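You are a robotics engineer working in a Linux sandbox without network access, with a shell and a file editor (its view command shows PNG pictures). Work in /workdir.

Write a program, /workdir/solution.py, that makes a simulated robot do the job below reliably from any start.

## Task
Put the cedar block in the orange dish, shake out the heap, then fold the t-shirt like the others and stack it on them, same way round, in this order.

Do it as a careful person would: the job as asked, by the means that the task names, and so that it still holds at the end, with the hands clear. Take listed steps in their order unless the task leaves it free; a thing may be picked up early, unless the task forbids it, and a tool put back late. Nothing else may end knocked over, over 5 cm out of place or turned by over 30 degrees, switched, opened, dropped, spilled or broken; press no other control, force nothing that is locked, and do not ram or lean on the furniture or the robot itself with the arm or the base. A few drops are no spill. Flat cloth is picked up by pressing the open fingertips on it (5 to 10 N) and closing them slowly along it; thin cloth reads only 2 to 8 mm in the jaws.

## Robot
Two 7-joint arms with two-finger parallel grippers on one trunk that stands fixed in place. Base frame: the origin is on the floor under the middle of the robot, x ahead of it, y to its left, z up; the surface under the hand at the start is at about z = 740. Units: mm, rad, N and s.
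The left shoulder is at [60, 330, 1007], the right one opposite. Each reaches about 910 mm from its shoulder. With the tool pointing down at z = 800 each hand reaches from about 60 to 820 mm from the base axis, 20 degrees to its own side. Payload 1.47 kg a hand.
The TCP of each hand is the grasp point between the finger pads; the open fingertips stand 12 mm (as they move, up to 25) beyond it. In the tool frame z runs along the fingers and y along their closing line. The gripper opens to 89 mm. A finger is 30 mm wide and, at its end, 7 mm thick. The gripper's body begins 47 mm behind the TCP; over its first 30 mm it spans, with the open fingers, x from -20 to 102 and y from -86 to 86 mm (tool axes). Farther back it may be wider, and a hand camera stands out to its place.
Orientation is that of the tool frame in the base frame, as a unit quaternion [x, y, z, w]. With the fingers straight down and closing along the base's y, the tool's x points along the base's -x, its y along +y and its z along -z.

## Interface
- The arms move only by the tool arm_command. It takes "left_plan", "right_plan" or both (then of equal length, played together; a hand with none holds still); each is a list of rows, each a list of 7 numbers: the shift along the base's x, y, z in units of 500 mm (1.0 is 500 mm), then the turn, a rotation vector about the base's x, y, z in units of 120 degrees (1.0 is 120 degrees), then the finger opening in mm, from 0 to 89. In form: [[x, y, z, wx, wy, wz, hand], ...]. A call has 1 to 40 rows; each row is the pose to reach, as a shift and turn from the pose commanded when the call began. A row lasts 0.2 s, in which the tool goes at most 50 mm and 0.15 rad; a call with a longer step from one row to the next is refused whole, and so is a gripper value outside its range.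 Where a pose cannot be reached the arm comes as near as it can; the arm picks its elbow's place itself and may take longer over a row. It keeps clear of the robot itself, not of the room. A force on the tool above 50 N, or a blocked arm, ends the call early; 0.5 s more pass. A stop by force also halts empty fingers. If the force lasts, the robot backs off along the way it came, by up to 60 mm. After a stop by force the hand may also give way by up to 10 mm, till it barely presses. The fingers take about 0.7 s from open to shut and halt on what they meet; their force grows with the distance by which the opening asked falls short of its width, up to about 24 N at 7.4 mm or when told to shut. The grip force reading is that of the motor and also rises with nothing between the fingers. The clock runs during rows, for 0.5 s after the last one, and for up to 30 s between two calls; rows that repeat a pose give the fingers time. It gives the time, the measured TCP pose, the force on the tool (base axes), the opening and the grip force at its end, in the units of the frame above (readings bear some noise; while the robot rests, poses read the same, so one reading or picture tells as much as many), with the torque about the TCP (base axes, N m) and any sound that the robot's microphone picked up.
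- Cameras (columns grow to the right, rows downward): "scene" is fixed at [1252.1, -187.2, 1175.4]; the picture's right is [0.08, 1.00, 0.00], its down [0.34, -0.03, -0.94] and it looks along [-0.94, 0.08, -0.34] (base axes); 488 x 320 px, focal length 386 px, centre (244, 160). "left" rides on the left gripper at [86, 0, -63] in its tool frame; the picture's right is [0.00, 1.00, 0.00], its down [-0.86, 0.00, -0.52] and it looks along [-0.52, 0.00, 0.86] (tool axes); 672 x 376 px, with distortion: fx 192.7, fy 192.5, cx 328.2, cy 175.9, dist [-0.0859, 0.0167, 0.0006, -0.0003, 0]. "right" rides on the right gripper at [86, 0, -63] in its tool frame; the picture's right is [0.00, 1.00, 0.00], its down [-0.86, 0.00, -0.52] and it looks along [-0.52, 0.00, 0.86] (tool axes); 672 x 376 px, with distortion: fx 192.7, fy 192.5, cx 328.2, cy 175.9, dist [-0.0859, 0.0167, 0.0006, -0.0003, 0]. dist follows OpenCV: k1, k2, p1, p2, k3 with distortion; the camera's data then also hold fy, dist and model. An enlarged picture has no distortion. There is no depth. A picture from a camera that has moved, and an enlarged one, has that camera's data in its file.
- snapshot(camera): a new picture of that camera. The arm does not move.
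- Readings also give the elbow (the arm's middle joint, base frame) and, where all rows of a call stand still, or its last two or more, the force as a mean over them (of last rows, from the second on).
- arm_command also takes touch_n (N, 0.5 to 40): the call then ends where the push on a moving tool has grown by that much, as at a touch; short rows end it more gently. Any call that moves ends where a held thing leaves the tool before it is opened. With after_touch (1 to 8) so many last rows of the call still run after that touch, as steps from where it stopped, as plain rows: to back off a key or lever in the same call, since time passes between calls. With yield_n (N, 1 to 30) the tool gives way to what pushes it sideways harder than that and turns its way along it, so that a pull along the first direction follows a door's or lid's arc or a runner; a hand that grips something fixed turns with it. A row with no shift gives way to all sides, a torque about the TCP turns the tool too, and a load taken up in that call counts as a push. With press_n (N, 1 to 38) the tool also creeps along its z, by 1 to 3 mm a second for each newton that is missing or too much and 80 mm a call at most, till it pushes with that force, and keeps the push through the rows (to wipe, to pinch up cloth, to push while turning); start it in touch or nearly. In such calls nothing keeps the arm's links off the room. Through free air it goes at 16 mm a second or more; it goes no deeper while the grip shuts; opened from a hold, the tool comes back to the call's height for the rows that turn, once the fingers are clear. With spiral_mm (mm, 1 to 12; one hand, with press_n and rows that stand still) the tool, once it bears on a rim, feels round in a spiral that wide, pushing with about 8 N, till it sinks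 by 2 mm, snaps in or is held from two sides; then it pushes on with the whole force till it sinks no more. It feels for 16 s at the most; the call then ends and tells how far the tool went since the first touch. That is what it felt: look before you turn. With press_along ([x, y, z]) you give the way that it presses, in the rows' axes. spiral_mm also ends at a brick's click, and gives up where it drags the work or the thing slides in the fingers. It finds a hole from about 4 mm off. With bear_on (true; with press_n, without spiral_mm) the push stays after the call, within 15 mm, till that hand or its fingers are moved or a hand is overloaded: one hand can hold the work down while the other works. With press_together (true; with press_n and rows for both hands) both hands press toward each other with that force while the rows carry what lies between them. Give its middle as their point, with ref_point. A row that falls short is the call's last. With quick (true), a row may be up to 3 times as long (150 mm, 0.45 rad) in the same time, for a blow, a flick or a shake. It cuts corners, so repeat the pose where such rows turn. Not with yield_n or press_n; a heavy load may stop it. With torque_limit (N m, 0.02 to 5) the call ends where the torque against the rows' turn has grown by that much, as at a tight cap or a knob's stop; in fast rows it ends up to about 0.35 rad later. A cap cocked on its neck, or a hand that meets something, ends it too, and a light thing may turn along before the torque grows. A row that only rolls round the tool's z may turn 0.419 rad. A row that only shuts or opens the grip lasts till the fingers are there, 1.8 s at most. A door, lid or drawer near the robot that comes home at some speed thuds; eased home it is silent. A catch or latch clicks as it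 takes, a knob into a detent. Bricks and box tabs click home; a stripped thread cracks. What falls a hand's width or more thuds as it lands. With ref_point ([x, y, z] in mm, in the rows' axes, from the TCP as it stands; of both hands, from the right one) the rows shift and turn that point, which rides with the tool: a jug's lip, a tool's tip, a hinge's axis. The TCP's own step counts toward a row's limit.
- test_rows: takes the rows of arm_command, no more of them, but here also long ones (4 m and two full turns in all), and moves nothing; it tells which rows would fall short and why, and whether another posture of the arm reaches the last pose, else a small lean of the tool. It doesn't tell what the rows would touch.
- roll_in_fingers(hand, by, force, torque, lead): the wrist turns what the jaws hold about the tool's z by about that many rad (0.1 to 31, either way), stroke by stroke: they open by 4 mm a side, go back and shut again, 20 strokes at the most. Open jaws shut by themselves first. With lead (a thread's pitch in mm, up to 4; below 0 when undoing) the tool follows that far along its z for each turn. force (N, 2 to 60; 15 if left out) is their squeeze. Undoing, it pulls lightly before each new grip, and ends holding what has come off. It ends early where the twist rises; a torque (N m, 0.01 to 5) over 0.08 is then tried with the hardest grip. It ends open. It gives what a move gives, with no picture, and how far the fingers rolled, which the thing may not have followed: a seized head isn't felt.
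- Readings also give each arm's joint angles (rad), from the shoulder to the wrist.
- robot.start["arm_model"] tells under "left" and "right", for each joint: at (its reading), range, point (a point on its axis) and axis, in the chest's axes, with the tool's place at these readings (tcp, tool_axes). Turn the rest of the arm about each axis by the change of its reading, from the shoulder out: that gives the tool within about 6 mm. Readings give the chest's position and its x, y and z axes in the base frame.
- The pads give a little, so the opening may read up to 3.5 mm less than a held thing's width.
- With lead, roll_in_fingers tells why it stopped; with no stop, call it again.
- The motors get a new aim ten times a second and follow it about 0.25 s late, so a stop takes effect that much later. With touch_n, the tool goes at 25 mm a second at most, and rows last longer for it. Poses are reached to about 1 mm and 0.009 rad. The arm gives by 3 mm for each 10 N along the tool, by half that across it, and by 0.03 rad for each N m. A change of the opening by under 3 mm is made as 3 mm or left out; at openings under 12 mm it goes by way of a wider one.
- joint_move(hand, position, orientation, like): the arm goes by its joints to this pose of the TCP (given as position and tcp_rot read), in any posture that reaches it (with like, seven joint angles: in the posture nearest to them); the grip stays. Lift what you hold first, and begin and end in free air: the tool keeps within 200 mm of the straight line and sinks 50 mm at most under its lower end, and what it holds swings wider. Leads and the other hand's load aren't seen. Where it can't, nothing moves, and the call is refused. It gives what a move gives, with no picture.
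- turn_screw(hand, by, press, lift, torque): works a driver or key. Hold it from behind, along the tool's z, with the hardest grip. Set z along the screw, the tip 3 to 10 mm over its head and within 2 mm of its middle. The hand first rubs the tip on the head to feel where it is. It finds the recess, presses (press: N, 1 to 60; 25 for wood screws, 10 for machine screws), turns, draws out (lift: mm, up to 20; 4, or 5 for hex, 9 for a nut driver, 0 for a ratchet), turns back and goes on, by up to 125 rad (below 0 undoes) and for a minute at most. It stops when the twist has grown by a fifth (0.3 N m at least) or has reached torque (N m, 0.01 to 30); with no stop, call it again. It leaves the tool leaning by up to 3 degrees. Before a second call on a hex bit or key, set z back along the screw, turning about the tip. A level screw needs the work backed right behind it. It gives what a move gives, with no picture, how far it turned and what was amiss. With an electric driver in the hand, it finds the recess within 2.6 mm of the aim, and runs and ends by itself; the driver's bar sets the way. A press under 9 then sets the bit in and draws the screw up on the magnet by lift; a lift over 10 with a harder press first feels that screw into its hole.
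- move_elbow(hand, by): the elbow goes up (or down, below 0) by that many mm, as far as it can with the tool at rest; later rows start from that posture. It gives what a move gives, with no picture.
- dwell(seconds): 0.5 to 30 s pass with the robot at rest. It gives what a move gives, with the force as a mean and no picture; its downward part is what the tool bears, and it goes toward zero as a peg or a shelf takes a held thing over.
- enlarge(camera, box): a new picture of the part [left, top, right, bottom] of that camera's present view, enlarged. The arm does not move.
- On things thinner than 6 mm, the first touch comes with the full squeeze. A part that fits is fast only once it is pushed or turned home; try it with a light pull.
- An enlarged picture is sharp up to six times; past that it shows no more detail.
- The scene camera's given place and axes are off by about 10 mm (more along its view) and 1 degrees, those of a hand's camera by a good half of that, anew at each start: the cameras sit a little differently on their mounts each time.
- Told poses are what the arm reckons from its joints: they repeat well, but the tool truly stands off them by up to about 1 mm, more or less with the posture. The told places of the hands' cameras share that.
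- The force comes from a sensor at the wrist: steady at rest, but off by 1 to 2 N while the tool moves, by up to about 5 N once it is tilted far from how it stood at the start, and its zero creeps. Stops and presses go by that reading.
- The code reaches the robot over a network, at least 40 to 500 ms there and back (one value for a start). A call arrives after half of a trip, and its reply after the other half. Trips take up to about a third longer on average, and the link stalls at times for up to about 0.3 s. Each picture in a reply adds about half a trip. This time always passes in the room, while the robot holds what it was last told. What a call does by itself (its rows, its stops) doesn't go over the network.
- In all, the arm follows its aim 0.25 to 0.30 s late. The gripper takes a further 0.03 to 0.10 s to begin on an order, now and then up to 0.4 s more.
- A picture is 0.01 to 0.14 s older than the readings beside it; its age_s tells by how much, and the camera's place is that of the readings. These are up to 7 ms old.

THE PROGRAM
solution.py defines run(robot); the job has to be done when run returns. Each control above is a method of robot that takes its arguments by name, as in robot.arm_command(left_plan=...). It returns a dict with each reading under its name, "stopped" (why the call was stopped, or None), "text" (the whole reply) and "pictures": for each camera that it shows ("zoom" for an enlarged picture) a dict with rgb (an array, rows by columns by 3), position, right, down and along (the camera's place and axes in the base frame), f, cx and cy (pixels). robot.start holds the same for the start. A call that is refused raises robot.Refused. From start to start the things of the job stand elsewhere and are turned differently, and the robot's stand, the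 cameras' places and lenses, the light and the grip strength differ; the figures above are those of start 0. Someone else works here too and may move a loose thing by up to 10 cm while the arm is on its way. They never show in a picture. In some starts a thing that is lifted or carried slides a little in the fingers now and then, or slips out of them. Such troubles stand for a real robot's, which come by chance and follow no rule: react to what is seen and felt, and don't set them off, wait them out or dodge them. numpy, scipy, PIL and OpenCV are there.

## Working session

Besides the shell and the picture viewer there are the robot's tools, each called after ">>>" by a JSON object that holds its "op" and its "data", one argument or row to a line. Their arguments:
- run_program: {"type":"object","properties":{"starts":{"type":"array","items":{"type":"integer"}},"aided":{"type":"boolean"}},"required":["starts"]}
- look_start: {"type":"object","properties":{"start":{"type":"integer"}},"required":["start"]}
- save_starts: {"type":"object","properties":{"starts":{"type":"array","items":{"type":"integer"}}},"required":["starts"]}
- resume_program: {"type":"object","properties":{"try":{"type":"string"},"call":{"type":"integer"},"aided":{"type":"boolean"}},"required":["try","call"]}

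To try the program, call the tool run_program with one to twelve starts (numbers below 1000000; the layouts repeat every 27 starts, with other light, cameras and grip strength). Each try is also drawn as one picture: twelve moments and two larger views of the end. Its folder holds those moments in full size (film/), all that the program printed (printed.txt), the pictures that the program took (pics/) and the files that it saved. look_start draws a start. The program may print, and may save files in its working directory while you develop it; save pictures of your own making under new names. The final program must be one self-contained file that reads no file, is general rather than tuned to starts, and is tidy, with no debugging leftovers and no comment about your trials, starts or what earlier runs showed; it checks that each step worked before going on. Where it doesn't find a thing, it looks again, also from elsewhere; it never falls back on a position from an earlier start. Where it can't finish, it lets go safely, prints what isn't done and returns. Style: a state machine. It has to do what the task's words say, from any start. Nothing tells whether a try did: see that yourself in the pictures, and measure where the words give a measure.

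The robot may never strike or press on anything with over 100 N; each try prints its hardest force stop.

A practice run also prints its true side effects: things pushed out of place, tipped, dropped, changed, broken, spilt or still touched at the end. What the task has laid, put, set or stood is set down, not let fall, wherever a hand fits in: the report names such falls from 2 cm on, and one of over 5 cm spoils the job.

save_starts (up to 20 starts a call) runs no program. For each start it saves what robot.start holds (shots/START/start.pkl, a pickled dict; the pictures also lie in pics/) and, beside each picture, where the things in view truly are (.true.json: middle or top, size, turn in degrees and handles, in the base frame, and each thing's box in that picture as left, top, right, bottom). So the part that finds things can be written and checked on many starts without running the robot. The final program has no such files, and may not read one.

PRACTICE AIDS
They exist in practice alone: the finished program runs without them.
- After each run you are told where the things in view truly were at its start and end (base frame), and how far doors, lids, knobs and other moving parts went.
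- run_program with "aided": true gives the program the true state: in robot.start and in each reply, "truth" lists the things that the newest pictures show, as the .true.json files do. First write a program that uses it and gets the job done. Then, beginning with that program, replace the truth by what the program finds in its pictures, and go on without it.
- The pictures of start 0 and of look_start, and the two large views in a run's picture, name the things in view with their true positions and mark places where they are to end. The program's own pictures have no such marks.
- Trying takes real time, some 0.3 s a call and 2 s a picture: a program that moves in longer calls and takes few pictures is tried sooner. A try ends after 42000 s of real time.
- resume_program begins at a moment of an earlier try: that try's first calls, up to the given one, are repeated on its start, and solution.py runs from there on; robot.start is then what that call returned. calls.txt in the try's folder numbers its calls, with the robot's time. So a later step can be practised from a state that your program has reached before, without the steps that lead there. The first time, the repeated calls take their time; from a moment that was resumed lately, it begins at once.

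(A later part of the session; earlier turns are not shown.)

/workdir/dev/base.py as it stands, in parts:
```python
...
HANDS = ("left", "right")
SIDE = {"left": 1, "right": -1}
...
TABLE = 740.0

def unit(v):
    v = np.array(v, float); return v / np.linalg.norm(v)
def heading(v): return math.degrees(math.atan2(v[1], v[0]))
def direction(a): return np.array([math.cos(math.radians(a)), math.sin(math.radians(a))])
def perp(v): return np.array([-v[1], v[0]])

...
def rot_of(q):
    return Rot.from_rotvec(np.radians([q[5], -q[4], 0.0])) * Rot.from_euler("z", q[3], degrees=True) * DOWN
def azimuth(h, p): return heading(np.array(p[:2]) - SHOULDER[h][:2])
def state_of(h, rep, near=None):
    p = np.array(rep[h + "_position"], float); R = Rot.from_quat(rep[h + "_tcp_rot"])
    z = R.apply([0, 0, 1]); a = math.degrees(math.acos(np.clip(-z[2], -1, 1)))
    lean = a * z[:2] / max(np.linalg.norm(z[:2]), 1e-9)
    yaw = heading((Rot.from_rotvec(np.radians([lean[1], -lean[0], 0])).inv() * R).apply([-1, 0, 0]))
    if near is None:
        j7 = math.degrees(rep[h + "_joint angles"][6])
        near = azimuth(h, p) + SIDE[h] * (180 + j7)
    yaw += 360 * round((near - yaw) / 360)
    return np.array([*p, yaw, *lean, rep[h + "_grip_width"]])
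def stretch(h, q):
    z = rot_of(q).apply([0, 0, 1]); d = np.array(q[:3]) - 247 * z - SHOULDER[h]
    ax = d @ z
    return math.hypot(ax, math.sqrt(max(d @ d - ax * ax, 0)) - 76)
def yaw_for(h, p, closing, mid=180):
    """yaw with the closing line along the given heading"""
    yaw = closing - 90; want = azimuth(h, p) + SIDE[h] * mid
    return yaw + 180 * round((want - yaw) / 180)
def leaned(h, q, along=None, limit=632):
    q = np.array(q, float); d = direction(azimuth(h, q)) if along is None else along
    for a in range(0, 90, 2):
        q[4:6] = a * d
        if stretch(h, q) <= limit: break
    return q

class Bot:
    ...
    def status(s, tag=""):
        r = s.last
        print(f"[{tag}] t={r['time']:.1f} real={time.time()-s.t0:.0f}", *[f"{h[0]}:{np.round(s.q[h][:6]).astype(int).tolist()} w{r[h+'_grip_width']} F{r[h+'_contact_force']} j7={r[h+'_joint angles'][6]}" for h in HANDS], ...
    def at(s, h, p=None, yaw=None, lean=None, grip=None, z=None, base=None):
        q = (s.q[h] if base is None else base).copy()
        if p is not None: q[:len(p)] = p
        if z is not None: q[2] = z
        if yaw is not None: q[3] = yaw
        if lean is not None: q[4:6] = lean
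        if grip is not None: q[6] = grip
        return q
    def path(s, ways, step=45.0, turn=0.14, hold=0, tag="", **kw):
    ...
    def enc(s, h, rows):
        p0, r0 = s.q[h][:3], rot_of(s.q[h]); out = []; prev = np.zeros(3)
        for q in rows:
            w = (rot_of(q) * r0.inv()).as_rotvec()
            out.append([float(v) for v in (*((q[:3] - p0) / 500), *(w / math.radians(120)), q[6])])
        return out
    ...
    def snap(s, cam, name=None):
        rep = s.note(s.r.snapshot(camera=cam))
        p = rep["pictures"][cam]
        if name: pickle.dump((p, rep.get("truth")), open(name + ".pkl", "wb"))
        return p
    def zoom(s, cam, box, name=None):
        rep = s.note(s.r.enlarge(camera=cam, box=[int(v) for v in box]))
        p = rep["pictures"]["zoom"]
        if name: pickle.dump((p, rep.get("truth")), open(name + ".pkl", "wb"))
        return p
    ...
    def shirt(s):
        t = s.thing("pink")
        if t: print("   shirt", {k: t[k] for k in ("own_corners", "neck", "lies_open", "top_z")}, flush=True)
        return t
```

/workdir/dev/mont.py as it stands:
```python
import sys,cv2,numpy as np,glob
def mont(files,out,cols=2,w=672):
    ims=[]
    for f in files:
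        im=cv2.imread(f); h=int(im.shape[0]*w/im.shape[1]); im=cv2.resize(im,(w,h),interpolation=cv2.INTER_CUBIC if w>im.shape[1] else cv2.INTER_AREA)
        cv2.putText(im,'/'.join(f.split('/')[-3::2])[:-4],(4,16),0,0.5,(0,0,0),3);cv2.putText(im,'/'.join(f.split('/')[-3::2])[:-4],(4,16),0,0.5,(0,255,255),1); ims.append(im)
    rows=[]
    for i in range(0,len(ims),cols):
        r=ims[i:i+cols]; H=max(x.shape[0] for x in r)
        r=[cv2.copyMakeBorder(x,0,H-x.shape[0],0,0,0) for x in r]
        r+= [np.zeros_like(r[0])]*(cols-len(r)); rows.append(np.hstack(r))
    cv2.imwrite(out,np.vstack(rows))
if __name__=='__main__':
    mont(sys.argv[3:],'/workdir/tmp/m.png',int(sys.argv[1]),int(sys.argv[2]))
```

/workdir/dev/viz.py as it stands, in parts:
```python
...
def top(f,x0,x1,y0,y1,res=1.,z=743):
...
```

View /workdir/tmp/m.png

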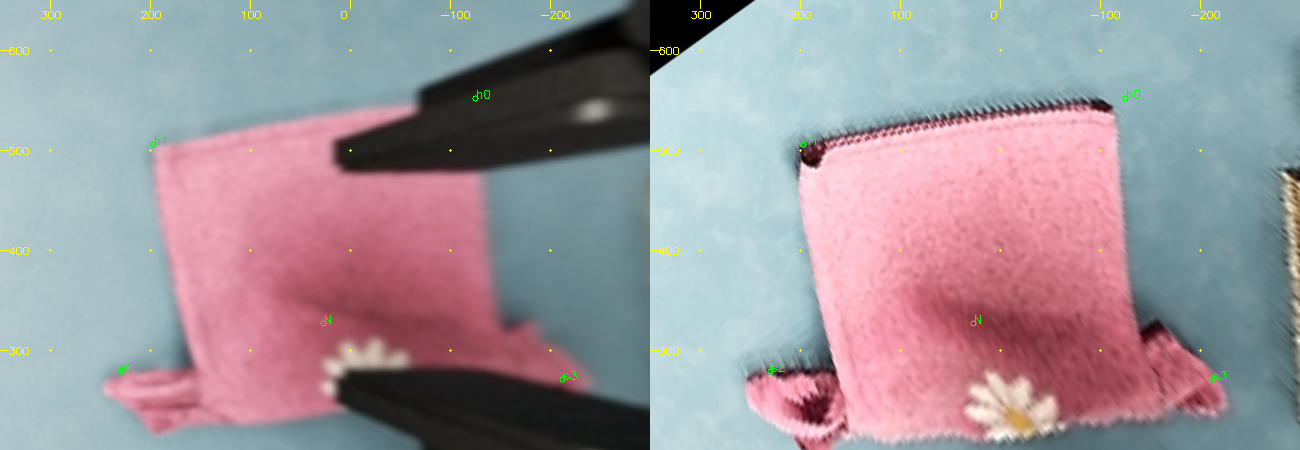

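```bash
cd /workdir; cat >> dev/base.py <<'E'
    def pinch(s, G, tag="pinch", hover=830):
        s.path({h: [s.at(h, base=G[h], z=max(hover, s.q[h][2] if s.q[h][2] < 950 else 950)), s.at(h, base=G[h], z=G[h][2] + 25)] for h in G}, tag="over")
        rows = {h: [s.at(h, base=G[h], z=G[h][2] + dz) for dz in (8, 0)] for h in G}
        s.rows(rows, "down")
        rows = {h: [s.at(h, grip=g) for g in G[h][6] * np.array([1, .8, .6, .4, .2, 0, 0])] for h in G}
        return s.rows(rows, tag, press_n=7)
    def survey(s, h, c, name, z=1200):
        az = azimuth(h, c); d = direction(az)
        q = np.array([*(np.array(c[:2]) + 60 * d), z, az + 180 * SIDE[h], *(22 * d), 89])
        while stretch(h, q) > 625: q[:2] -= 10 * d
        s.path({h: [q]}, step=140, turn=0.4, quick=True, hold=1, tag="view")
        s.snap(h, name); s.zoom(h, [130, 10, 530, 235], name + "z")
E
cat > dev/e5.py <<'E'
def run(robot):
    b = Bot(robot); b.status("start")
    c = {"left": np.array([505., 195]), "right": np.array([548., -123])}
    e = unit(c["right"] - c["left"]); n = -perp(e)
    print(e, n)
    G = {}
    for h in HANDS:
        p = c[h] + 17 * e * SIDE[h] + 10 * n
        G[h] = np.array([*p, 767, yaw_for(h, p, heading(n), 150), 0, 0, 40])
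    b.pinch(G)
    b.snap("left", "l1"); b.snap("right", "r1")
    y0 = 40
    up = {h: leaned(h, [620, y0 + 141 * SIDE[h], 1260, 90 + 180 * round((b.q[h][3] - 90) / 180), 0, 0, 0], along=np.array([1., 0]), limit=615) for h in HANDS}
    b.path({h: [b.at(h, z=800), b.at(h, [500, up[h][1], 1020]), up[h]] for h in HANDS}, tag="lift")
    b.snap("scene", "s1"); b.shirt()
    q = {h: b.q[h].copy() for h in HANDS}
    b.rows({h: [q[h] + [dx, 0, dz, 0, 0, 0, 0] for dx, dz in [(-60, 0), (0, 0), (-60, 0), (0, 0), (0, 0)]] for h in HANDS}, "shake", quick=True)
    b.snap("scene", "s2"); b.shirt()
    A = {h: leaned(h, b.at(h, [740, q[h][1], 1200]), along=np.array([1., 0]), limit=625) for h in HANDS}
    B = {h: b.at(h, [300, q[h][1], 800], lean=(0, 0)) for h in HANDS}
    b.path({h: [A[h]] for h in HANDS}, tag="fwd")
    b.snap("scene", "s3"); b.shirt()
    b.path({h: [B[h], b.at(h, base=B[h], z=772) + [-70, 0, 0, 0, 0, 0, 0]] for h in HANDS}, tag="lay")
    b.path({h: [b.at(h, grip=45)] for h in HANDS}, tag="open")
    b.path({h: [b.at(h, z=850), b.at(h, [350, 330 * SIDE[h], 1050])] for h in HANDS}, tag="up")
    b.snap("scene", "s4"); b.shirt()
    b.survey("left", (450, y0), "l4")
    b.path({"left": [b.at("left", [350, 400, 1100], lean=(0, 0))]})
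    b.survey("right", (450, y0), "r4")
E
cat dev/base.py dev/e5.py > solution.py
```

```text
(no output)
```

>>> {"op": "resume_program", "data": {
  "try": "runs/007_start13",
  "call": 29,
  "aided": true
}}

```text
start 13: the program ran to its end; ended at 76 s after 23 calls; force stops 0; side effects: none; picture: runs/008_start13/film.png
truly, at the start (base frame, mm): cedar block middle [363.0, -434.0, 796.0], turned -175.0 degrees; orange dish top [567.0, -404.0, 743.0], turned -87.0 degrees; pink daisy t-shirt middle [567.0, 263.0, 772.0], its own corners (two of the hem, then the upper outer ends) [[588.0, 186.0, 741.0], [565.0, 255.0, 741.0], [653.0, 332.0, 741.0], [504.0, 193.0, 741.0]], the middle of its top edge [572.0, 349.0, 745.0], 20% lying open; folded teal t-shirt middle [362.0, -433.0, 776.0], turned -83.0 degrees; folded yellow t-shirt middle [362.0, -426.0, 755.0], turned -86.0 degrees; shirt tray middle [359.0, -431.0, 744.0], turned -85.0 degrees; orange dish middle [567.0, -404.0, 748.0], turned -87.0 degrees
truly, at the end (base frame, mm): cedar block middle [363.0, -434.0, 796.0], turned -175.0 degrees; orange dish top [567.0, -404.0, 743.0], turned -87.0 degrees; pink daisy t-shirt middle [428.0, 34.0, 744.0], its own corners (two of the hem, then the upper outer ends) [[211.0, -105.0, 764.0], [229.0, 193.0, 755.0], [503.0, 239.0, 741.0], [532.0, -202.0, 743.0]], the middle of its top edge [624.0, 27.0, 743.0], 94% lying open
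 -0.1] j7=-1.408 r:[535, -108, 791, -82, 0, 0] w39.6 F[-0.1, 0.5, -0.3] j7=-1.74 
[down] t=47.7 real=36 l:[497, 177, 768, 98, 0, 0] w39.6 F[0.1, 0.2, 0.0] j7=-1.438 r:[536, -107, 768, -82, 0, 0] w39.6 F[-0.1, 0.1, 0.3] j7=-1.763 
[pinch] t=51.2 real=139 l:[497, 175, 767, 97, 0, 0] w2.8 F[-1.4, -0.6, 7.5] j7=-1.449 r:[537, -107, 768, -83, 0, 0] w4.0 F[-0.9, 0.1, 6.9] j7=-1.759 
[lift] t=54.8 real=227 l:[620, 182, 1257, 90, 24, 0] w2.4 F[-0.3, 0.0, -0.5] j7=-1.398 r:[619, -101, 1256, -90, 28, 0] w3.6 F[-0.3, 0.3, 0.0] j7=-1.372 
   shirt {'own_corners': [[631.0, -121.0, 1236.0], [627.0, 196.0, 1241.0], [643.0, 240.0, 897.0], [655.0, -114.0, 896.0]], 'neck': [636.0, 36.0, 832.0], 'lies_open': 0.15, 'top_z': 1249.0}
[shake] t=57.0 real=269 l:[620, 182, 1257, 90, 24, 0] w2.4 F[0.1, -0.3, -0.1] j7=-1.438 r:[619, -101, 1256, -90, 28, 0] w3.6 F[-0.3, 0.2, -0.1] j7=-1.335 
   shirt {'own_corners': [[632.0, -120.0, 1236.0], [627.0, 197.0, 1241.0], [657.0, 237.0, 894.0], [660.0, -128.0, 896.0]], 'neck': [658.0, 35.0, 829.0], 'lies_open': 0.14, 'top_z': 1248.0}
[fwd] t=59.2 real=307 l:[739, 182, 1201, 90, 32, 0] w2.4 F[-0.4, 0.0, -0.5] j7=-1.527 r:[740, -102, 1202, -90, 38, 0] w3.6 F[-0.2, 0.6, -0.4] j7=-1.405 
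   shirt {'own_corners': [[755.0, -122.0, 1184.0], [749.0, 196.0, 1187.0], [759.0, 213.0, 837.0], [750.0, -109.0, 842.0]], 'neck': [722.0, 31.0, 776.0], 'lies_open': 0.18, 'top_z': 1195.0}
[lay] t=64.3 real=417 l:[231, 182, 771, 90, 0, 0] w2.4 F[0.0, 0.1, 0.8] j7=-0.424 r:[230, -102, 772, -90, 0, 0] w3.6 F[0.4, 0.1, 2.2] j7=-1.232 
[open] t=66.3 real=450 l:[231, 182, 771, 90, 0, 0] w45.2 F[0.2, 0.2, -0.2] j7=-0.422 r:[230, -102, 770, -90, 0, 0] w45.2 F[-0.3, 0.2, 0.0] j7=-1.23 
[up] t=69.1 real=473 l:[350, 330, 1050, 90, 0, 0] w45.2 F[0.1, -0.1, -0.4] j7=-0.937 r:[350, -331, 1051, -90, 0, 0] w45.2 F[-0.2, 0.0, -0.1] j7=-1.946 
   shirt {'own_corners': [[211.0, -105.0, 764.0], [229.0, 193.0, 755.0], [503.0, 239.0, 741.0], [532.0, -202.0, 743.0]], 'neck': [624.0, 27.0, 743.0], 'lies_open': 0.94, 'top_z': 766.0}
[view] t=70.7 real=478 l:[497, 2, 1198, 143, 17, -13] w88.8 F[-0.3, -0.8, -0.4] j7=0.012 r:[350, -330, 1050, -90, 0, 0] w45.2 F[-0.4, 0.1, -0.1] j7=-1.944 
[] t=73.8 real=489 l:[351, 403, 1101, 143, 0, 0] w88.8 F[0.2, 0.0, 0.0] j7=-0.265 r:[350, -330, 1050, -90, 0, 0] w45.6 F[-0.3, 0.3, 0.0] j7=-1.944 
[view] t=75.6 real=493 l:[351, 402, 1102, 143, 0, 0] w88.8 F[0.0, 0.0, -0.3] j7=-0.265 r:[493, 81, 1199, -136, 16, 15] w88.8 F[-0.3, -0.1, -0.1] j7=-0.415
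```

```bash
cd /workdir; R=$(ls -d runs/* | tail -1); echo $R;  python3 dev/mont.py 3 500 $(ls $R/pics/*.png | tail -10)
```

```text
runs/008_start13
```

View /workdir/tmp/m.png

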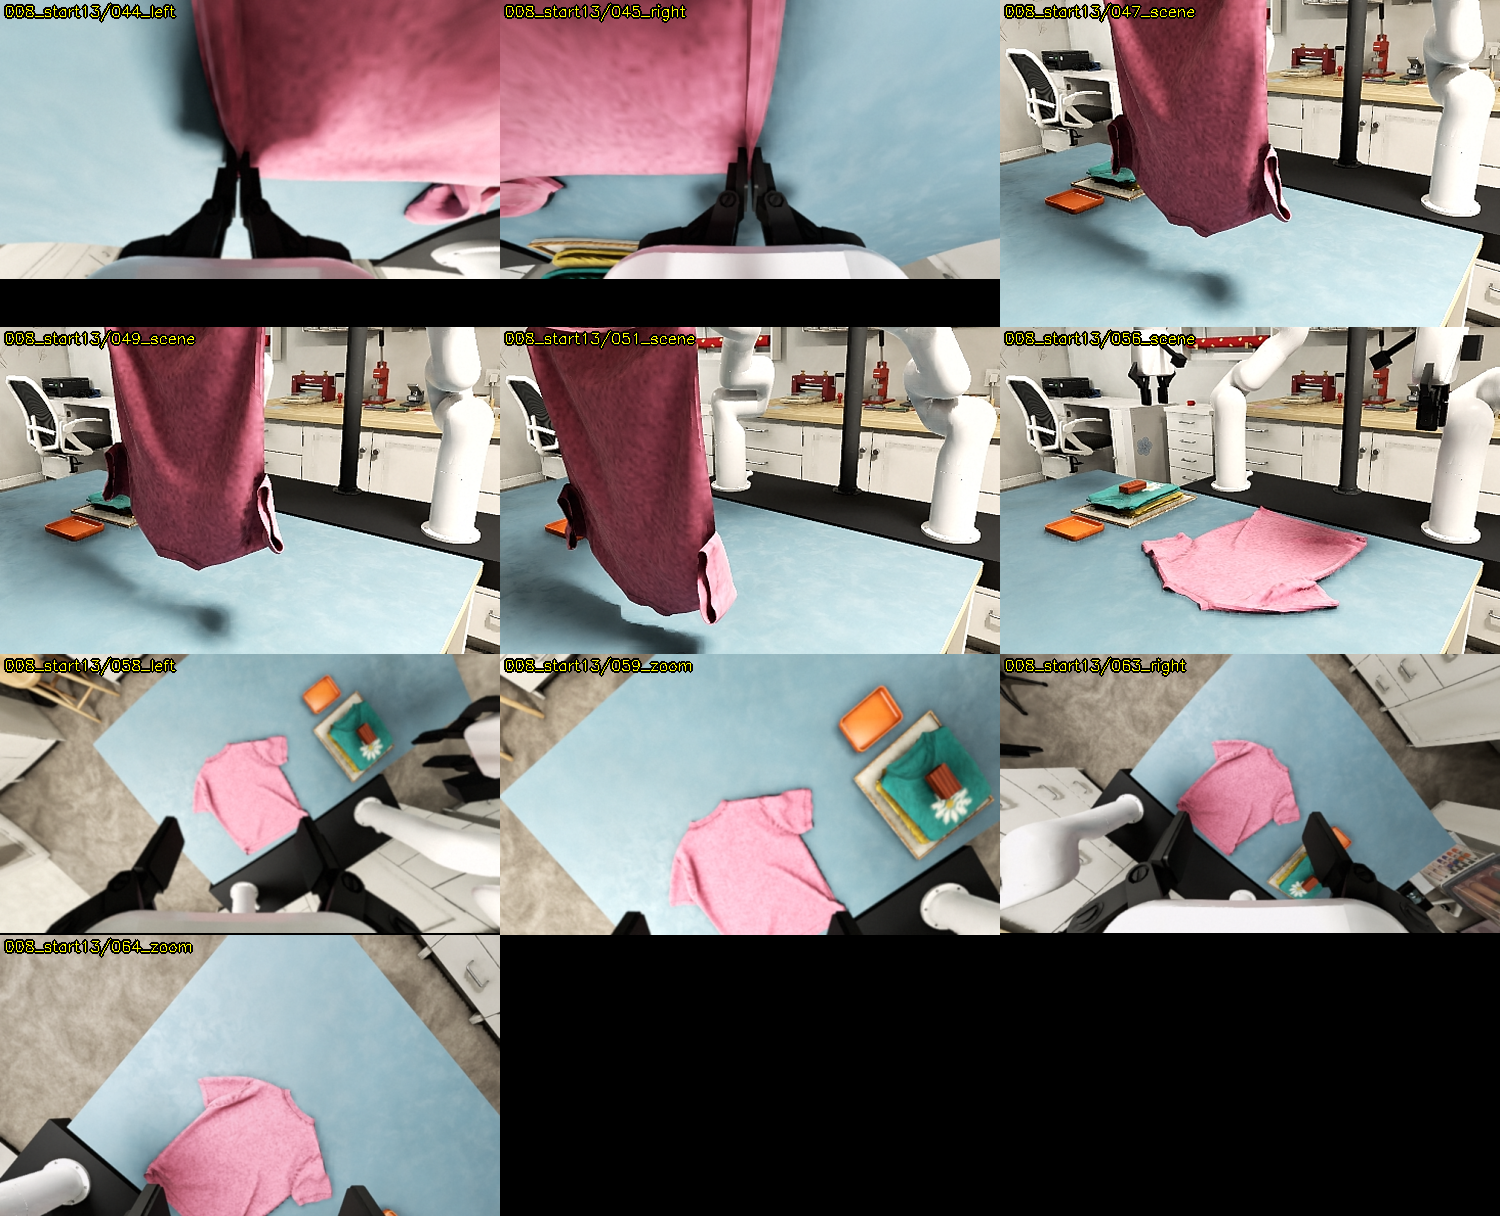

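```bash
cd /workdir; python3 - <<'E'
import sys; sys.path.insert(0,'dev')
from viz import *
cv2.imwrite('tmp/m.png',np.vstack([np.hstack([top(f'runs/008_start13/{n}.pkl',150,700,-320,380) for n in ('l4z','r4z')]),np.hstack([top(f'runs/008_start13/l4z.pkl',150,700,-800,-100,z=786),top(f'runs/008_start13/s4.pkl',150,700,-320,380)])]))
E
tail -2 runs/008_start13/calls.txt
```

```text
51 75.7 s snapshot
52 75.8 s enlarge
```

View /workdir/tmp/m.png

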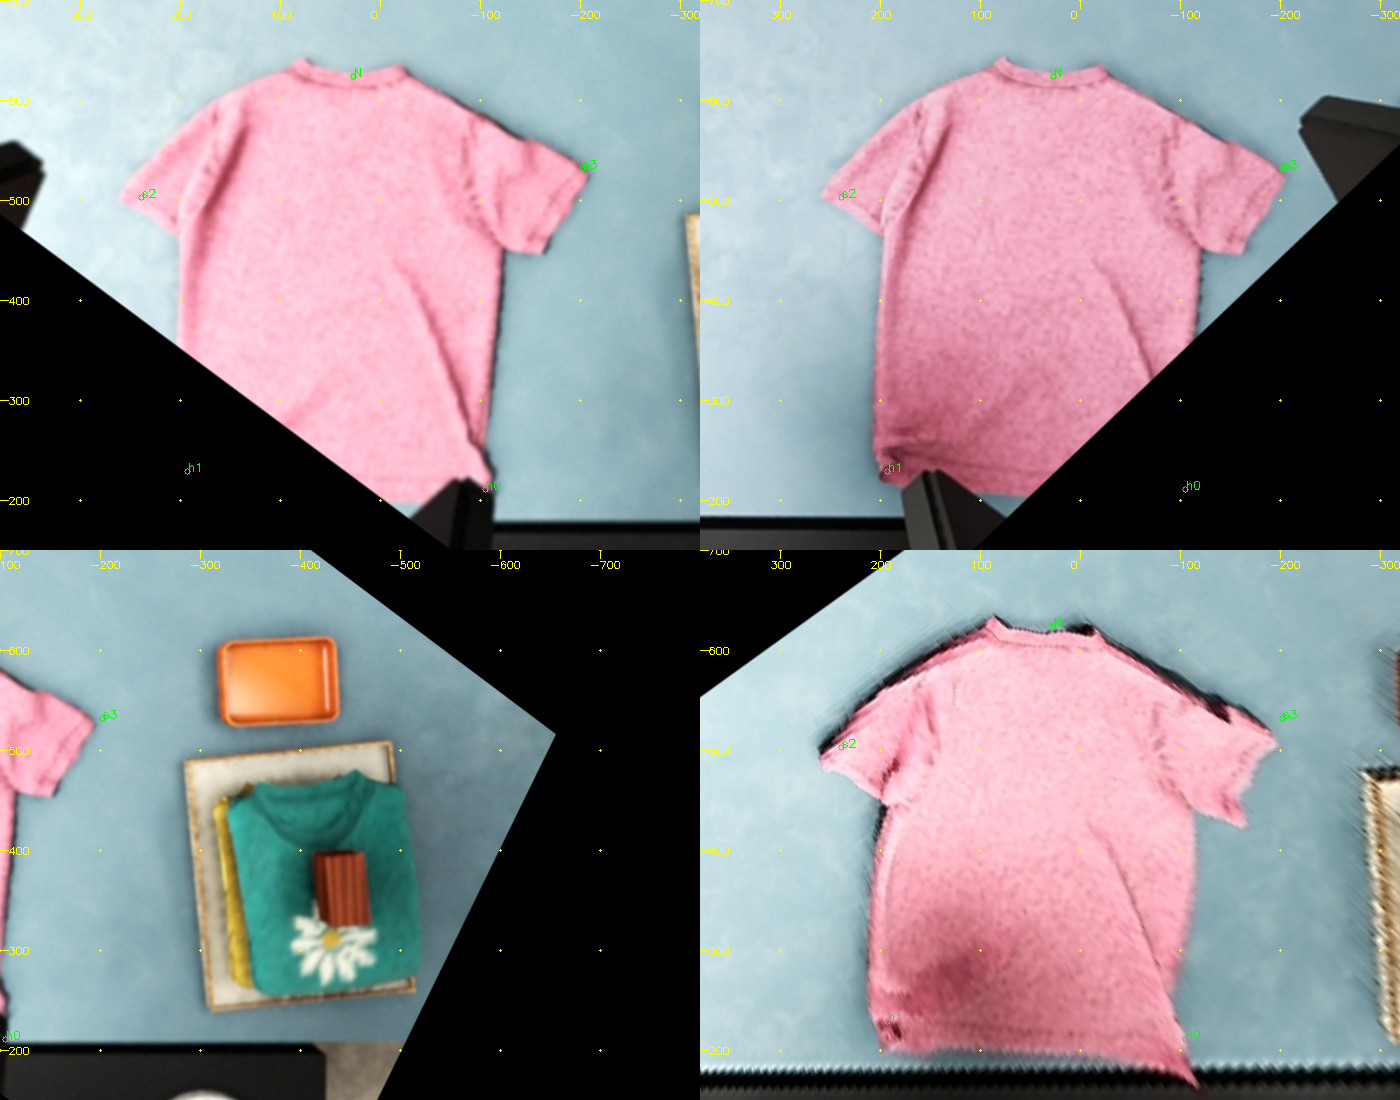

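```bash
cd /workdir; python3 - <<'E'
s=open('dev/base.py').read()
s=s.replace('''    return np.array([*p, yaw, *lean, rep[h + "_grip_width"]])''','''    return np.array([*(p + 25 * z), yaw, *lean, rep[h + "_grip_width"]])''')
s=s.replace("- 247 * z -","- 272 * z -")
s=s.replace('''        p0, r0 = s.q[h][:3], rot_of(s.q[h]); out''','''        r0 = rot_of(s.q[h]); p0 = s.q[h][:3] - r0.apply([0, 0, 25]); out''')
s=s.replace("(*((q[:3] - p0) / 500)","(*((q[:3] - rot_of(q).apply([0, 0, 25]) - p0) / 500)")
s=s.replace('''        print(f"[{tag}] t=''','''        log(f"[{tag}] t=''').replace('if t: print("   shirt"','if t: log("   shirt"').replace(', flush=True','')
s=s.replace('def unit(v):','''def log(*a):
    with open("log.txt", "a") as f: print(*a, file=f)
def unit(v):''',1)
s=s[:s.index("    def pinch(")]
s+='''    def pinch(s, G, tag="pinch", hover=830):
        s.path({h: [s.at(h, z=max(s.q[h][2], hover)), s.at(h, base=G[h], z=max(hover, min(s.q[h][2], 950))), s.at(h, base=G[h], z=G[h][2] + 25)] for h in G}, tag="over")
        rows = {h: [s.at(h, base=G[h], z=G[h][2] + dz) for dz in (8, 0)] for h in G}
        s.rows(rows, "down")
        rows = {h: [s.at(h, grip=g) for g in G[h][6] * np.array([1, .8, .6, .4, .2, 0, 0])] for h in G}
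        return s.rows(rows, tag, press_n=7)
    def survey(s, h, c, name, z=1150):
        az = azimuth(h, c); d = direction(az)
        q = np.array([*(np.array(c[:2]) + 90 * d), z, az + 180 * SIDE[h], *(14 * d), 89])
        while stretch(h, q) > 625: q[:2] -= 10 * d
        s.path({h: [s.at(h, z=max(s.q[h][2], 880)), q]}, step=130, turn=0.4, quick=True, hold=1, tag="view")
        s.zoom(h, [110, 10, 550, 257], name); s.shirt()
    def park(s, h):
        s.path({h: [s.at(h, z=max(s.q[h][2], 880)), s.at(h, [380, 480 * SIDE[h], 1050], lean=(0, 0), yaw=azimuth(h, [380, 480 * SIDE[h]]) + 150 * SIDE[h])]}, step=130, turn=0.4, quick=True, tag="park")
    def fold(s, h, p, inward, a, u, rise=0.7, tilt=30, land=14, over=0):
        n = perp(u); n *= np.sign(n @ (p - a)); r = n @ (p - a)
        turn = (heading(-inward) - heading(n) + 180) % 360 - 180
        yaw = yaw_for(h, p, heading(inward), 180 + SIDE[h] * turn)
        s.pinch({h: np.array([*p, TABLE + 2, yaw, 0, 0, 40])})
        rows = []; N = max(6, int(r * 2.6 / 28))
        for k in range(1, N + 1):
            t = k / N; ang = math.pi * t
            rows.append(np.array([*(p - n * (r + over / 2) * (1 - math.cos(ang))), TABLE + 2 + land * t + rise * r * math.sin(ang), yaw - 2 * turn * t, *(n * tilt * t), 0]))
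        s.path({h: rows}, tag="arc")
        e = rows[-1]
        s.path({h: [s.at(h, base=e, grip=20), s.at(h, e[:2] - n * 20, base=e, grip=20), s.at(h, e[:2] - n * 40, base=e, grip=20, z=e[2] + 8), s.at(h, e[:2] - n * 50, base=e, grip=20, z=e[2] + 60)]}, step=20, tag="release")
'''
open('dev/base.py','w').write(s)
E
cat > dev/e6.py <<'E'
def run(robot):
    b = Bot(robot); b.status("start")
    top, hem = np.array([630., 28]), np.array([200., 48]); u = unit(top - hem); v = perp(u)
    b.park("left")
    c = (420, 40)
    tip, low = np.array([527., -209]), np.array([447., -162]); e = unit(low - tip); n = perp(e); n *= np.sign(n @ v)
    b.fold("right", tip + 30 * e + 9 * n, n, top - 88 * v, u)
    b.survey("right", c, "a"); b.snap("scene")
    b.fold("right", np.array([250., -96]), v, hem - 84 * v, u, rise=0.8)
    b.survey("right", c, "b"); b.snap("scene")
    b.park("right")
    tip, low = np.array([503., 258]), np.array([468., 198]); e = unit(low - tip); n = perp(e); n *= np.sign(n @ u)
    b.fold("left", np.array([507., 238]), -v, top + 88 * v, u)
    b.survey("left", c, "c"); b.snap("scene")
    b.fold("left", np.array([250., 195]), -v, hem + 84 * v, u, rise=0.8)
    b.survey("left", c, "d"); b.snap("scene")
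E
cat dev/base.py dev/e6.py > solution.py
```

```text
(no output)
```

>>> {"op": "resume_program", "data": {
  "try": "runs/008_start13",
  "call": 52,
  "aided": true
}}

```text
start 13: the program ran to its end; ended at 138 s after 34 calls; force stops 0; side effects: none; picture: runs/009_start13/film.png
truly, at the start (base frame, mm): cedar block middle [363.0, -434.0, 796.0], turned -175.0 degrees; orange dish top [567.0, -404.0, 743.0], turned -87.0 degrees; pink daisy t-shirt middle [567.0, 263.0, 772.0], its own corners (two of the hem, then the upper outer ends) [[588.0, 186.0, 741.0], [565.0, 255.0, 741.0], [653.0, 332.0, 741.0], [504.0, 193.0, 741.0]], the middle of its top edge [572.0, 349.0, 745.0], 20% lying open; folded teal t-shirt middle [362.0, -433.0, 776.0], turned -83.0 degrees; folded yellow t-shirt middle [362.0, -426.0, 755.0], turned -86.0 degrees; shirt tray middle [359.0, -431.0, 744.0], turned -85.0 degrees; orange dish middle [567.0, -404.0, 748.0], turned -87.0 degrees
truly, at the end (base frame, mm): cedar block middle [363.0, -434.0, 796.0], turned -175.0 degrees; orange dish top [567.0, -404.0, 743.0], turned -87.0 degrees; pink daisy t-shirt middle [423.0, 44.0, 749.0], its own corners (two of the hem, then the upper outer ends) [[201.0, -15.0, 744.0], [224.0, 135.0, 747.0], [484.0, 8.0, 752.0], [532.0, 83.0, 759.0]], the middle of its top edge [624.0, 32.0, 744.0], 54% lying open; folded teal t-shirt middle [362.0, -433.0, 776.0], turned -83.0 degrees; folded yellow t-shirt middle [362.0, -426.0, 755.0], turned -86.0 degrees; shirt tray middle [359.0, -431.0, 744.0], turned -85.0 degrees; orange dish middle [567.0, -404.0, 748.0], turned -87.0 degrees
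```

```bash
cd /workdir; R=$(ls -d runs/* | tail -1); echo $R; grep -v -e over -e down -e view $R/log.txt | cut -c1-230; python3 - <<E
import sys,glob; sys.path.insert(0,'dev')
from viz import *
a=np.hstack([top(f'$R/{n}.pkl',150,700,-270,330,res=1.6) for n in 'abcd'])
b=np.hstack([cv2.resize(cv2.imread(f)[130:,100:420],(375,223)) for f in sorted(glob.glob('$R/pics/*scene.png'))[-4:]])
cv2.imwrite('tmp/m.png',np.vstack([a,b]))
E
```

```text
runs/009_start13
[start] t=75.8 real=0 l:[351, 402, 1077, 143, 0, 0] w88.8 F[0.1, 0.0, -0.3] j7=-0.265 r:[500, 88, 1176, -136, 16, 15] w88.8 F[-0.4, 0.1, -0.1] j7=-0.415 
[park] t=78.0 real=5 l:[380, 479, 1051, 175, 0, 0] w88.8 F[0.1, 0.2, -0.3] j7=0.033 r:[500, 88, 1176, -136, 16, 15] w88.8 F[-0.4, 0.2, 0.0] j7=-0.415 
[pinch] t=86.5 real=89 l:[380, 479, 1051, 175, 0, 0] w88.8 F[0.3, 0.1, -0.4] j7=0.033 r:[508, -184, 743, -211, 1, 0] w3.6 F[0.0, 1.6, 7.2] j7=0.066 
[arc] t=89.8 real=154 l:[380, 479, 1051, 175, 0, 0] w88.8 F[0.2, 0.1, -0.1] j7=0.033 r:[516, 75, 753, -155, -2, -30] w3.6 F[-0.5, 0.1, 0.5] j7=0.175 
[release] t=90.8 real=172 l:[380, 479, 1051, 175, 0, 0] w88.8 F[0.2, 0.1, -0.1] j7=0.033 r:[518, 82, 756, -155, -1, -30] w19.6 F[-0.5, -0.1, -0.2] j7=0.246  right hand out of reach, approached as far as the arm can: row 2 (row 2: 
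   shirt {'own_corners': [[201.0, -15.0, 744.0], [228.0, 193.0, 755.0], [502.0, 239.0, 741.0], [535.0, 106.0, 759.0]], 'neck': [624.0, 32.0, 745.0], 'lies_open': 0.69, 'top_z': 775.0}
[pinch] t=100.0 real=227 l:[380, 479, 1051, 175, 0, 0] w88.8 F[0.0, 0.2, -0.2] j7=0.031 r:[250, -97, 739, -183, 0, 0] w0.0 F[-1.4, -2.0, 6.3] j7=1.133 
[arc] t=101.8 real=234 l:[380, 479, 1051, 175, 0, 0] w88.8 F[0.4, 0.0, -0.3] j7=0.031 r:[256, 20, 755, -183, -1, -30] w0.0 F[-0.1, -0.1, 0.0] j7=1.047 
[release] t=103.8 real=249 l:[380, 479, 1051, 175, 0, 0] w88.8 F[0.4, 0.0, -0.4] j7=0.031 r:[257, 69, 816, -183, -1, -30] w20.0 F[-0.4, -0.3, -0.2] j7=1.068 
   shirt {'own_corners': [[201.0, -15.0, 744.0], [228.0, 193.0, 755.0], [502.0, 239.0, 741.0], [535.0, 106.0, 759.0]], 'neck': [624.0, 32.0, 745.0], 'lies_open': 0.69, 'top_z': 775.0}
[park] t=108.6 real=262 l:[380, 479, 1051, 175, 0, 0] w88.8 F[0.2, -0.1, -0.3] j7=0.031 r:[382, -480, 1051, -175, 0, 0] w88.8 F[-0.4, -0.2, 0.0] j7=0.089 
[pinch] t=116.8 real=367 l:[509, 236, 742, 177, 0, 0] w3.2 F[0.1, -1.4, 6.9] j7=-0.244 r:[381, -480, 1051, -175, 0, 0] w88.8 F[-0.5, -0.1, 0.1] j7=0.089 
[arc] t=119.5 real=430 l:[494, 8, 752, 178, 1, 30] w3.2 F[0.1, 0.9, -0.1] j7=0.578 r:[381, -480, 1051, -175, 0, 0] w88.8 F[-0.6, 0.1, 0.0] j7=0.089 
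[release] t=121.6 real=471 l:[494, -44, 816, 178, 1, 30] w20.4 F[0.1, 0.9, -0.6] j7=0.621 r:[381, -480, 1051, -175, 0, 0] w88.8 F[-0.5, 0.0, 0.1] j7=0.089 
   shirt {'own_corners': [[201.0, -15.0, 744.0], [224.0, 135.0, 747.0], [484.0, 8.0, 752.0], [532.0, 83.0, 759.0]], 'neck': [624.0, 32.0, 744.0], 'lies_open': 0.54, 'top_z': 786.0}
[pinch] t=130.7 real=519 l:[250, 196, 739, 177, 0, 0] w0.0 F[-1.8, 2.2, 8.0] j7=0.962 r:[381, -479, 1051, -175, 0, 0] w88.8 F[-0.5, 0.2, 0.3] j7=0.089 
[arc] t=132.7 real=527 l:[243, 64, 754, 177, 1, 30] w0.0 F[-0.1, 0.9, -0.1] j7=1.185 r:[381, -480, 1051, -175, 0, 0] w88.8 F[-0.5, 0.0, 0.1] j7=0.089 
[release] t=134.7 real=544 l:[242, 16, 817, 177, 1, 30] w20.0 F[0.0, 0.8, -0.4] j7=1.192 r:[382, -479, 1051, -175, 0, 0] w88.8 F[-0.4, 0.2, 0.2] j7=0.087 
   shirt {'own_corners': [[201.0, -15.0, 744.0], [224.0, 135.0, 747.0], [484.0, 8.0, 752.0], [532.0, 83.0, 759.0]], 'neck': [624.0, 32.0, 744.0], 'lies_open': 0.54, 'top_z': 786.0}
```

View /workdir/tmp/m.png

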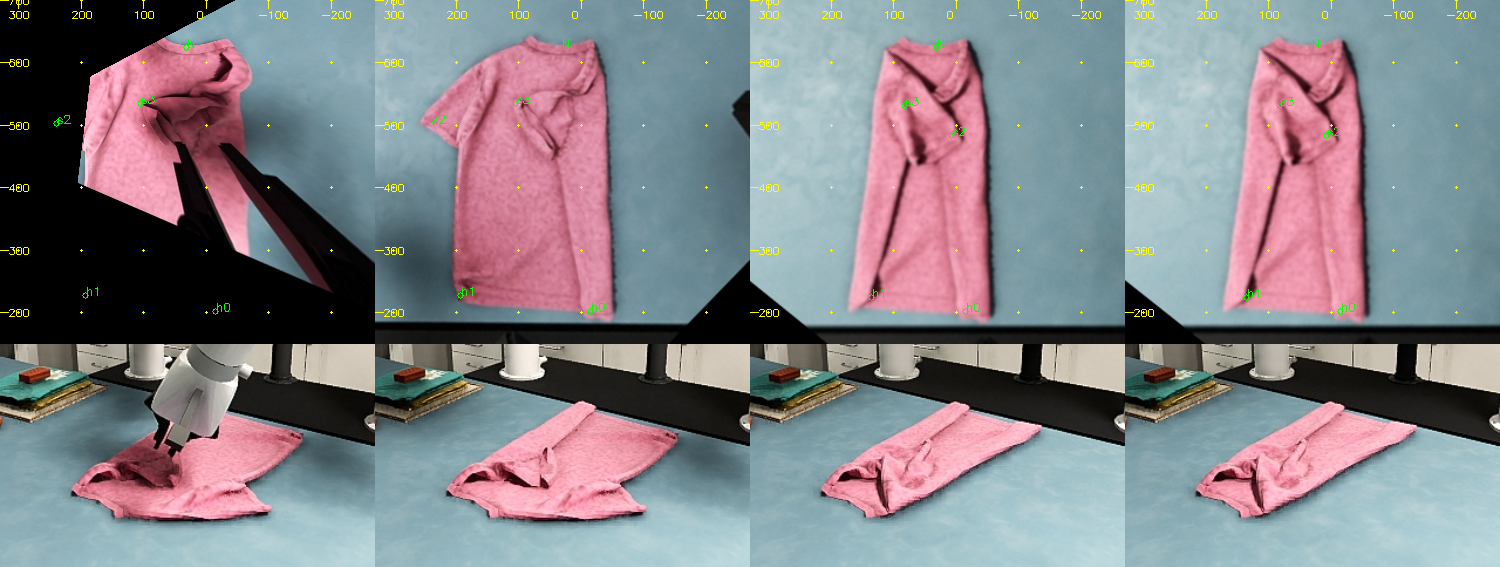

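```bash
cd /workdir; grep reach runs/009_start13/log.txt | cut -c180-; tail -1 runs/009_start13/calls.txt; cat > dev/e7.py <<'E'
def run(robot):
    b = Bot(robot); b.status("start")
    b.park("left")
    h = "right"
    blk = np.array([363., -434]); dish = np.array([567., -404])
    y1 = yaw_for(h, blk, -175 + 90, 180); y2 = yaw_for(h, dish, -87 + 90, 140)
    b.path({h: [np.array([*blk, 900, y1, 0, 0, 60]), np.array([*blk, 791, y1, 0, 0, 60])]}, tag="block")
    b.path({h: [b.at(h, grip=25)]}, hold=2, tag="grip")
    b.path({h: [b.at(h, z=850), b.at(h, dish, z=850, yaw=y2), b.at(h, dish, z=760, yaw=y2)]}, tag="carry")
    b.path({h: [b.at(h, z=742)]}, step=3, touch_n=3, tag="set")
    b.path({h: [b.at(h, grip=48)] * 2 + [b.at(h, z=880, grip=48)]}, tag="leave")
    u = unit([1, -0.04])
    P = {"left": np.array([214., 148]), "right": np.array([200., -36])}
    G = {h: np.array([*P[h], 744, yaw_for(h, P[h], heading(u), 250), 0, 0, 40]) for h in HANDS}
    b.pinch(G)
    E = {"left": np.array([598., 112]), "right": np.array([598., -62])}
    rows = {h: [] for h in HANDS}; N = 14
    for h in HANDS:
        for k in range(1, N + 1):
            t = k / N; ang = math.pi * t
            rows[h].append(np.array([*(P[h] + (E[h] - P[h]) * (1 - math.cos(ang)) / 2), 744 + 22 * t + 130 * math.sin(ang), G[h][3], 0, 0, 0]))
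    b.path(rows, tag="arc")
    b.snap("scene")
    e = {h: rows[h][-1] for h in HANDS}
    b.path({h: [b.at(h, base=e[h], grip=20), b.at(h, e[h][:2] + u * 20, base=e[h], grip=20), b.at(h, e[h][:2] + u * 40, base=e[h], grip=20, z=e[h][2] + 8), b.at(h, e[h][:2] + u * 45, base=e[h], grip=20, z=e[h][2] + 60)] for h in HANDS}, step=20, tag="release")
    b.park("left")
    b.survey("right", (480, 30), "a"); b.zoom("scene", [140, 160, 400, 320])
    p = b.zoom("right", [110, 10, 550, 257])
    # find the fold end along the centre line
    xs = np.arange(330, 520.); Q = np.c_[xs, np.full_like(xs, 38), np.full_like(xs, 750)] - p["position"]
    uu = (p["cx"] + p["f"] * (Q @ p["right"]) / (Q @ p["along"])).astype(int).clip(0, 671); vv = (p["cy"] + p["f"] * (Q @ p["down"]) / (Q @ p["along"])).astype(int).clip(0, 377)
    c = p["rgb"][vv, uu].astype(int); xf = xs[np.argmax(c[:, 0] - c[:, 1] > 25)]
    log("fold end", xf)
    h = "right"; p = np.array([xf + 16, 38])
    yaw = yaw_for(h, p, heading(u), 90)
    b.pinch({h: np.array([*p, 746, yaw, *(4 * u), 60])})
    b.snap("right")
    b.path({h: [b.at(h, p + 15 * u, z=820, lean=(0, 0)), b.at(h, p + 80 * u, z=920, lean=(0, 0)), b.at(h, p + 150 * u, z=1040, lean=(0, 0))]}, step=35, tag="lift")
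    b.snap("scene"); b.shirt()
    pc = np.array([362., -433]); pu = direction(7)
    y2 = yaw - 180 + 7 - heading(u)
    b.path({h: [b.at(h, pc + 150 * pu, z=1040, yaw=y2)]}, step=35, turn=0.12, hold=2, tag="carry")
    b.snap("scene"); b.shirt()
    b.path({h: [b.at(h, pc + 135 * pu, z=1005), b.at(h, pc - 10 * pu, z=870), b.at(h, pc - 80 * pu, z=815), b.at(h, pc - 108 * pu, z=800)]}, step=25, tag="lay")
    b.snap("scene")
    e = b.q[h].copy()
    b.path({h: [b.at(h, base=e, grip=30), b.at(h, e[:2] - pu * 15, base=e, grip=36, z=e[2] + 12), b.at(h, e[:2] - pu * 25, base=e, grip=36, z=e[2] + 70)]}, step=20, tag="release")
    b.survey("right", pc, "b"); b.zoom("scene", [60, 110, 220, 215])
E
cat dev/base.py dev/e7.py > solution.py
```

```text
h, approached as far as the arm can: row 2 (row 2: the arm is stretched; short by 15.0 mm and 0.0 rad)
proached as far as the arm can: row 1 (row 1: the arm is stretched; short by 75.0 mm and 0.0 rad)
86 137.4 s snapshot
```

>>> {"op": "resume_program", "data": {
  "try": "runs/009_start13",
  "call": 86,
  "aided": true
}}

```text
start 13: the program ran to its end; ended at 211 s after 33 calls; force stops 1, the hardest at 50 N; side effects: none; picture: runs/010_start13/film.png
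truly, at the start (base frame, mm): cedar block middle [363.0, -434.0, 796.0], turned -175.0 degrees; orange dish top [567.0, -404.0, 743.0], turned -87.0 degrees; pink daisy t-shirt middle [567.0, 263.0, 772.0], its own corners (two of the hem, then the upper outer ends) [[588.0, 186.0, 741.0], [565.0, 255.0, 741.0], [653.0, 332.0, 741.0], [504.0, 193.0, 741.0]], the middle of its top edge [572.0, 349.0, 745.0], 20% lying open; folded teal t-shirt middle [362.0, -433.0, 776.0], turned -83.0 degrees; folded yellow t-shirt middle [362.0, -426.0, 755.0], turned -86.0 degrees; shirt tray middle [359.0, -431.0, 744.0], turned -85.0 degrees; orange dish middle [567.0, -404.0, 748.0], turned -87.0 degrees
truly, at the end (base frame, mm): cedar block middle [568.0, -406.0, 754.0], turned -88.0 degrees; orange dish top [567.0, -404.0, 743.0], turned -87.0 degrees; pink daisy t-shirt middle [305.0, -445.0, 802.0], its own corners (two of the hem, then the upper outer ends) [[389.0, -375.0, 788.0], [382.0, -512.0, 805.0], [271.0, -419.0, 792.0], [336.0, -482.0, 808.0]], the middle of its top edge [427.0, -426.0, 788.0], 26% lying open; folded teal t-shirt middle [362.0, -433.0, 776.0], turned -83.0 degrees; folded yellow t-shirt middle [362.0, -426.0, 755.0], turned -86.0 degrees; shirt tray middle [359.0, -431.0, 744.0], turned -85.0 degrees
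```

```bash
cd /workdir; R=$(ls -d runs/* | tail -1); echo $R; grep -v -e over -e down -e view -e park $R/log.txt | sed 's/ j7=[-0-9.]*//g' | cut -c1-260;  python3 dev/mont.py 3 500 $(ls $R/pics/*.png | tail -10)
```

```text
runs/010_start13
[start] t=141.8 real=0 l:[491, -17, 1152, 141, 11, -8] w88.8 F[-0.2, -0.1, -0.1] r:[381, -479, 1051, -175, 0, 0] w88.4 F[-0.4, 0.1, 0.2] 
[block] t=147.1 real=15 l:[381, 478, 1049, 175, 0, 0] w88.8 F[0.1, 0.1, -0.1] r:[362, -435, 791, -175, 0, 0] w60.0 F[-0.4, 0.1, 0.2] 
[grip] t=148.8 real=23 l:[381, 478, 1049, 175, 0, 0] w88.8 F[0.0, 0.1, 0.0] r:[362, -435, 791, -175, 0, 0] w38.0 F[-0.5, 0.1, 0.3] 
[carry] t=152.4 real=39 l:[381, 478, 1049, 175, 0, 0] w88.8 F[0.1, 0.1, -0.2] r:[567, -404, 760, -87, 0, 0] w38.0 F[-0.4, 0.3, -0.1] 
[set] t=154.3 real=46 l:[381, 478, 1049, 175, 0, 0] w88.8 F[0.1, 0.1, 0.1] r:[567, -404, 747, -87, 0, 0] w38.0 F[-0.4, 0.3, 0.7] stopped in row 6 (right hand): the force on the tool changed by as muc
[leave] t=156.1 real=51 l:[381, 478, 1050, 175, 0, 0] w88.8 F[0.1, 0.0, 0.0] r:[567, -404, 881, -87, 1, 0] w48.0 F[-0.4, 0.0, 0.2] 
[pinch] t=173.4 real=274 l:[216, 147, 744, 268, 1, 0] w2.0 F[0.6, 0.2, 7.3] r:[201, -34, 744, -273, 0, 0] w2.8 F[0.9, -0.5, 6.9] 
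[arc] t=177.0 real=358 l:[596, 114, 764, 268, 0, 0] w2.0 F[0.1, 0.3, -0.3] r:[597, -64, 762, -272, 0, 0] w2.4 F[-0.4, 0.3, 0.1] 
[release] t=179.4 real=395 l:[643, 110, 825, 268, 0, 0] w20.0 F[0.2, 0.3, -0.4] r:[643, -64, 826, -272, 0, 0] w19.6 F[-0.4, 0.1, -0.2] 
   shirt {'own_corners': [[609.0, -53.0, 765.0], [596.0, 104.0, 759.0], [475.0, 9.0, 751.0], [526.0, 86.0, 755.0]], 'neck': [614.0, 29.0, 744.0], 'lies_open': 0.28, 'top_z': 778.0}
fold end 415.0
[pinch] t=192.7 real=593 l:[380, 480, 1050, 175, 0, 0] w20.0 F[0.2, 0.1, -0.2] r:[435, 40, 749, -93, 5, 0] w10.0 F[1.2, -0.6, 7.8] 
[lift] t=195.7 real=686 l:[380, 480, 1050, 175, 0, 0] w20.0 F[0.1, 0.1, -0.3] r:[578, 31, 1036, -93, -1, 0] w9.2 F[-0.2, 0.0, 0.0] 
   shirt {'own_corners': [[622.0, -42.0, 874.0], [607.0, 85.0, 882.0], [583.0, 2.0, 1013.0], [592.0, 71.0, 955.0]], 'neck': [568.0, 14.0, 853.0], 'lies_open': 0.11, 'top_z': 1070.0}
[carry] t=202.6 real=866 l:[380, 480, 1050, 175, 0, 0] w20.0 F[0.3, 0.2, -0.2] r:[510, -414, 1040, -263, -1, -1] w8.8 F[-0.3, 0.2, -0.2] 
   shirt {'own_corners': [[460.0, -362.0, 873.0], [478.0, -475.0, 876.0], [501.0, -390.0, 1014.0], [506.0, -457.0, 955.0]], 'neck': [523.0, -402.0, 852.0], 'lies_open': 0.11, 'top_z': 1072.0}
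[lay] t=206.6 real=972 l:[380, 480, 1050, 175, 0, 0] w20.0 F[0.1, 0.0, -0.4] r:[257, -446, 802, -263, 0, 0] w8.8 F[2.4, 0.5, 4.1] 
[release] t=209.4 real=1054 l:[380, 480, 1050, 175, 0, 0] w20.0 F[0.6, 0.3, -0.3] r:[230, -449, 870, -263, -1, -1] w36.0 F[-0.6, -0.1, 0.2] 
   shirt {'own_corners': [[389.0, -375.0, 788.0], [382.0, -512.0, 805.0], [271.0, -419.0, 792.0], [336.0, -482.0, 808.0]], 'neck': [427.0, -426.0, 788.0], 'lies_open': 0.26, 'top_z': 843.0}
```

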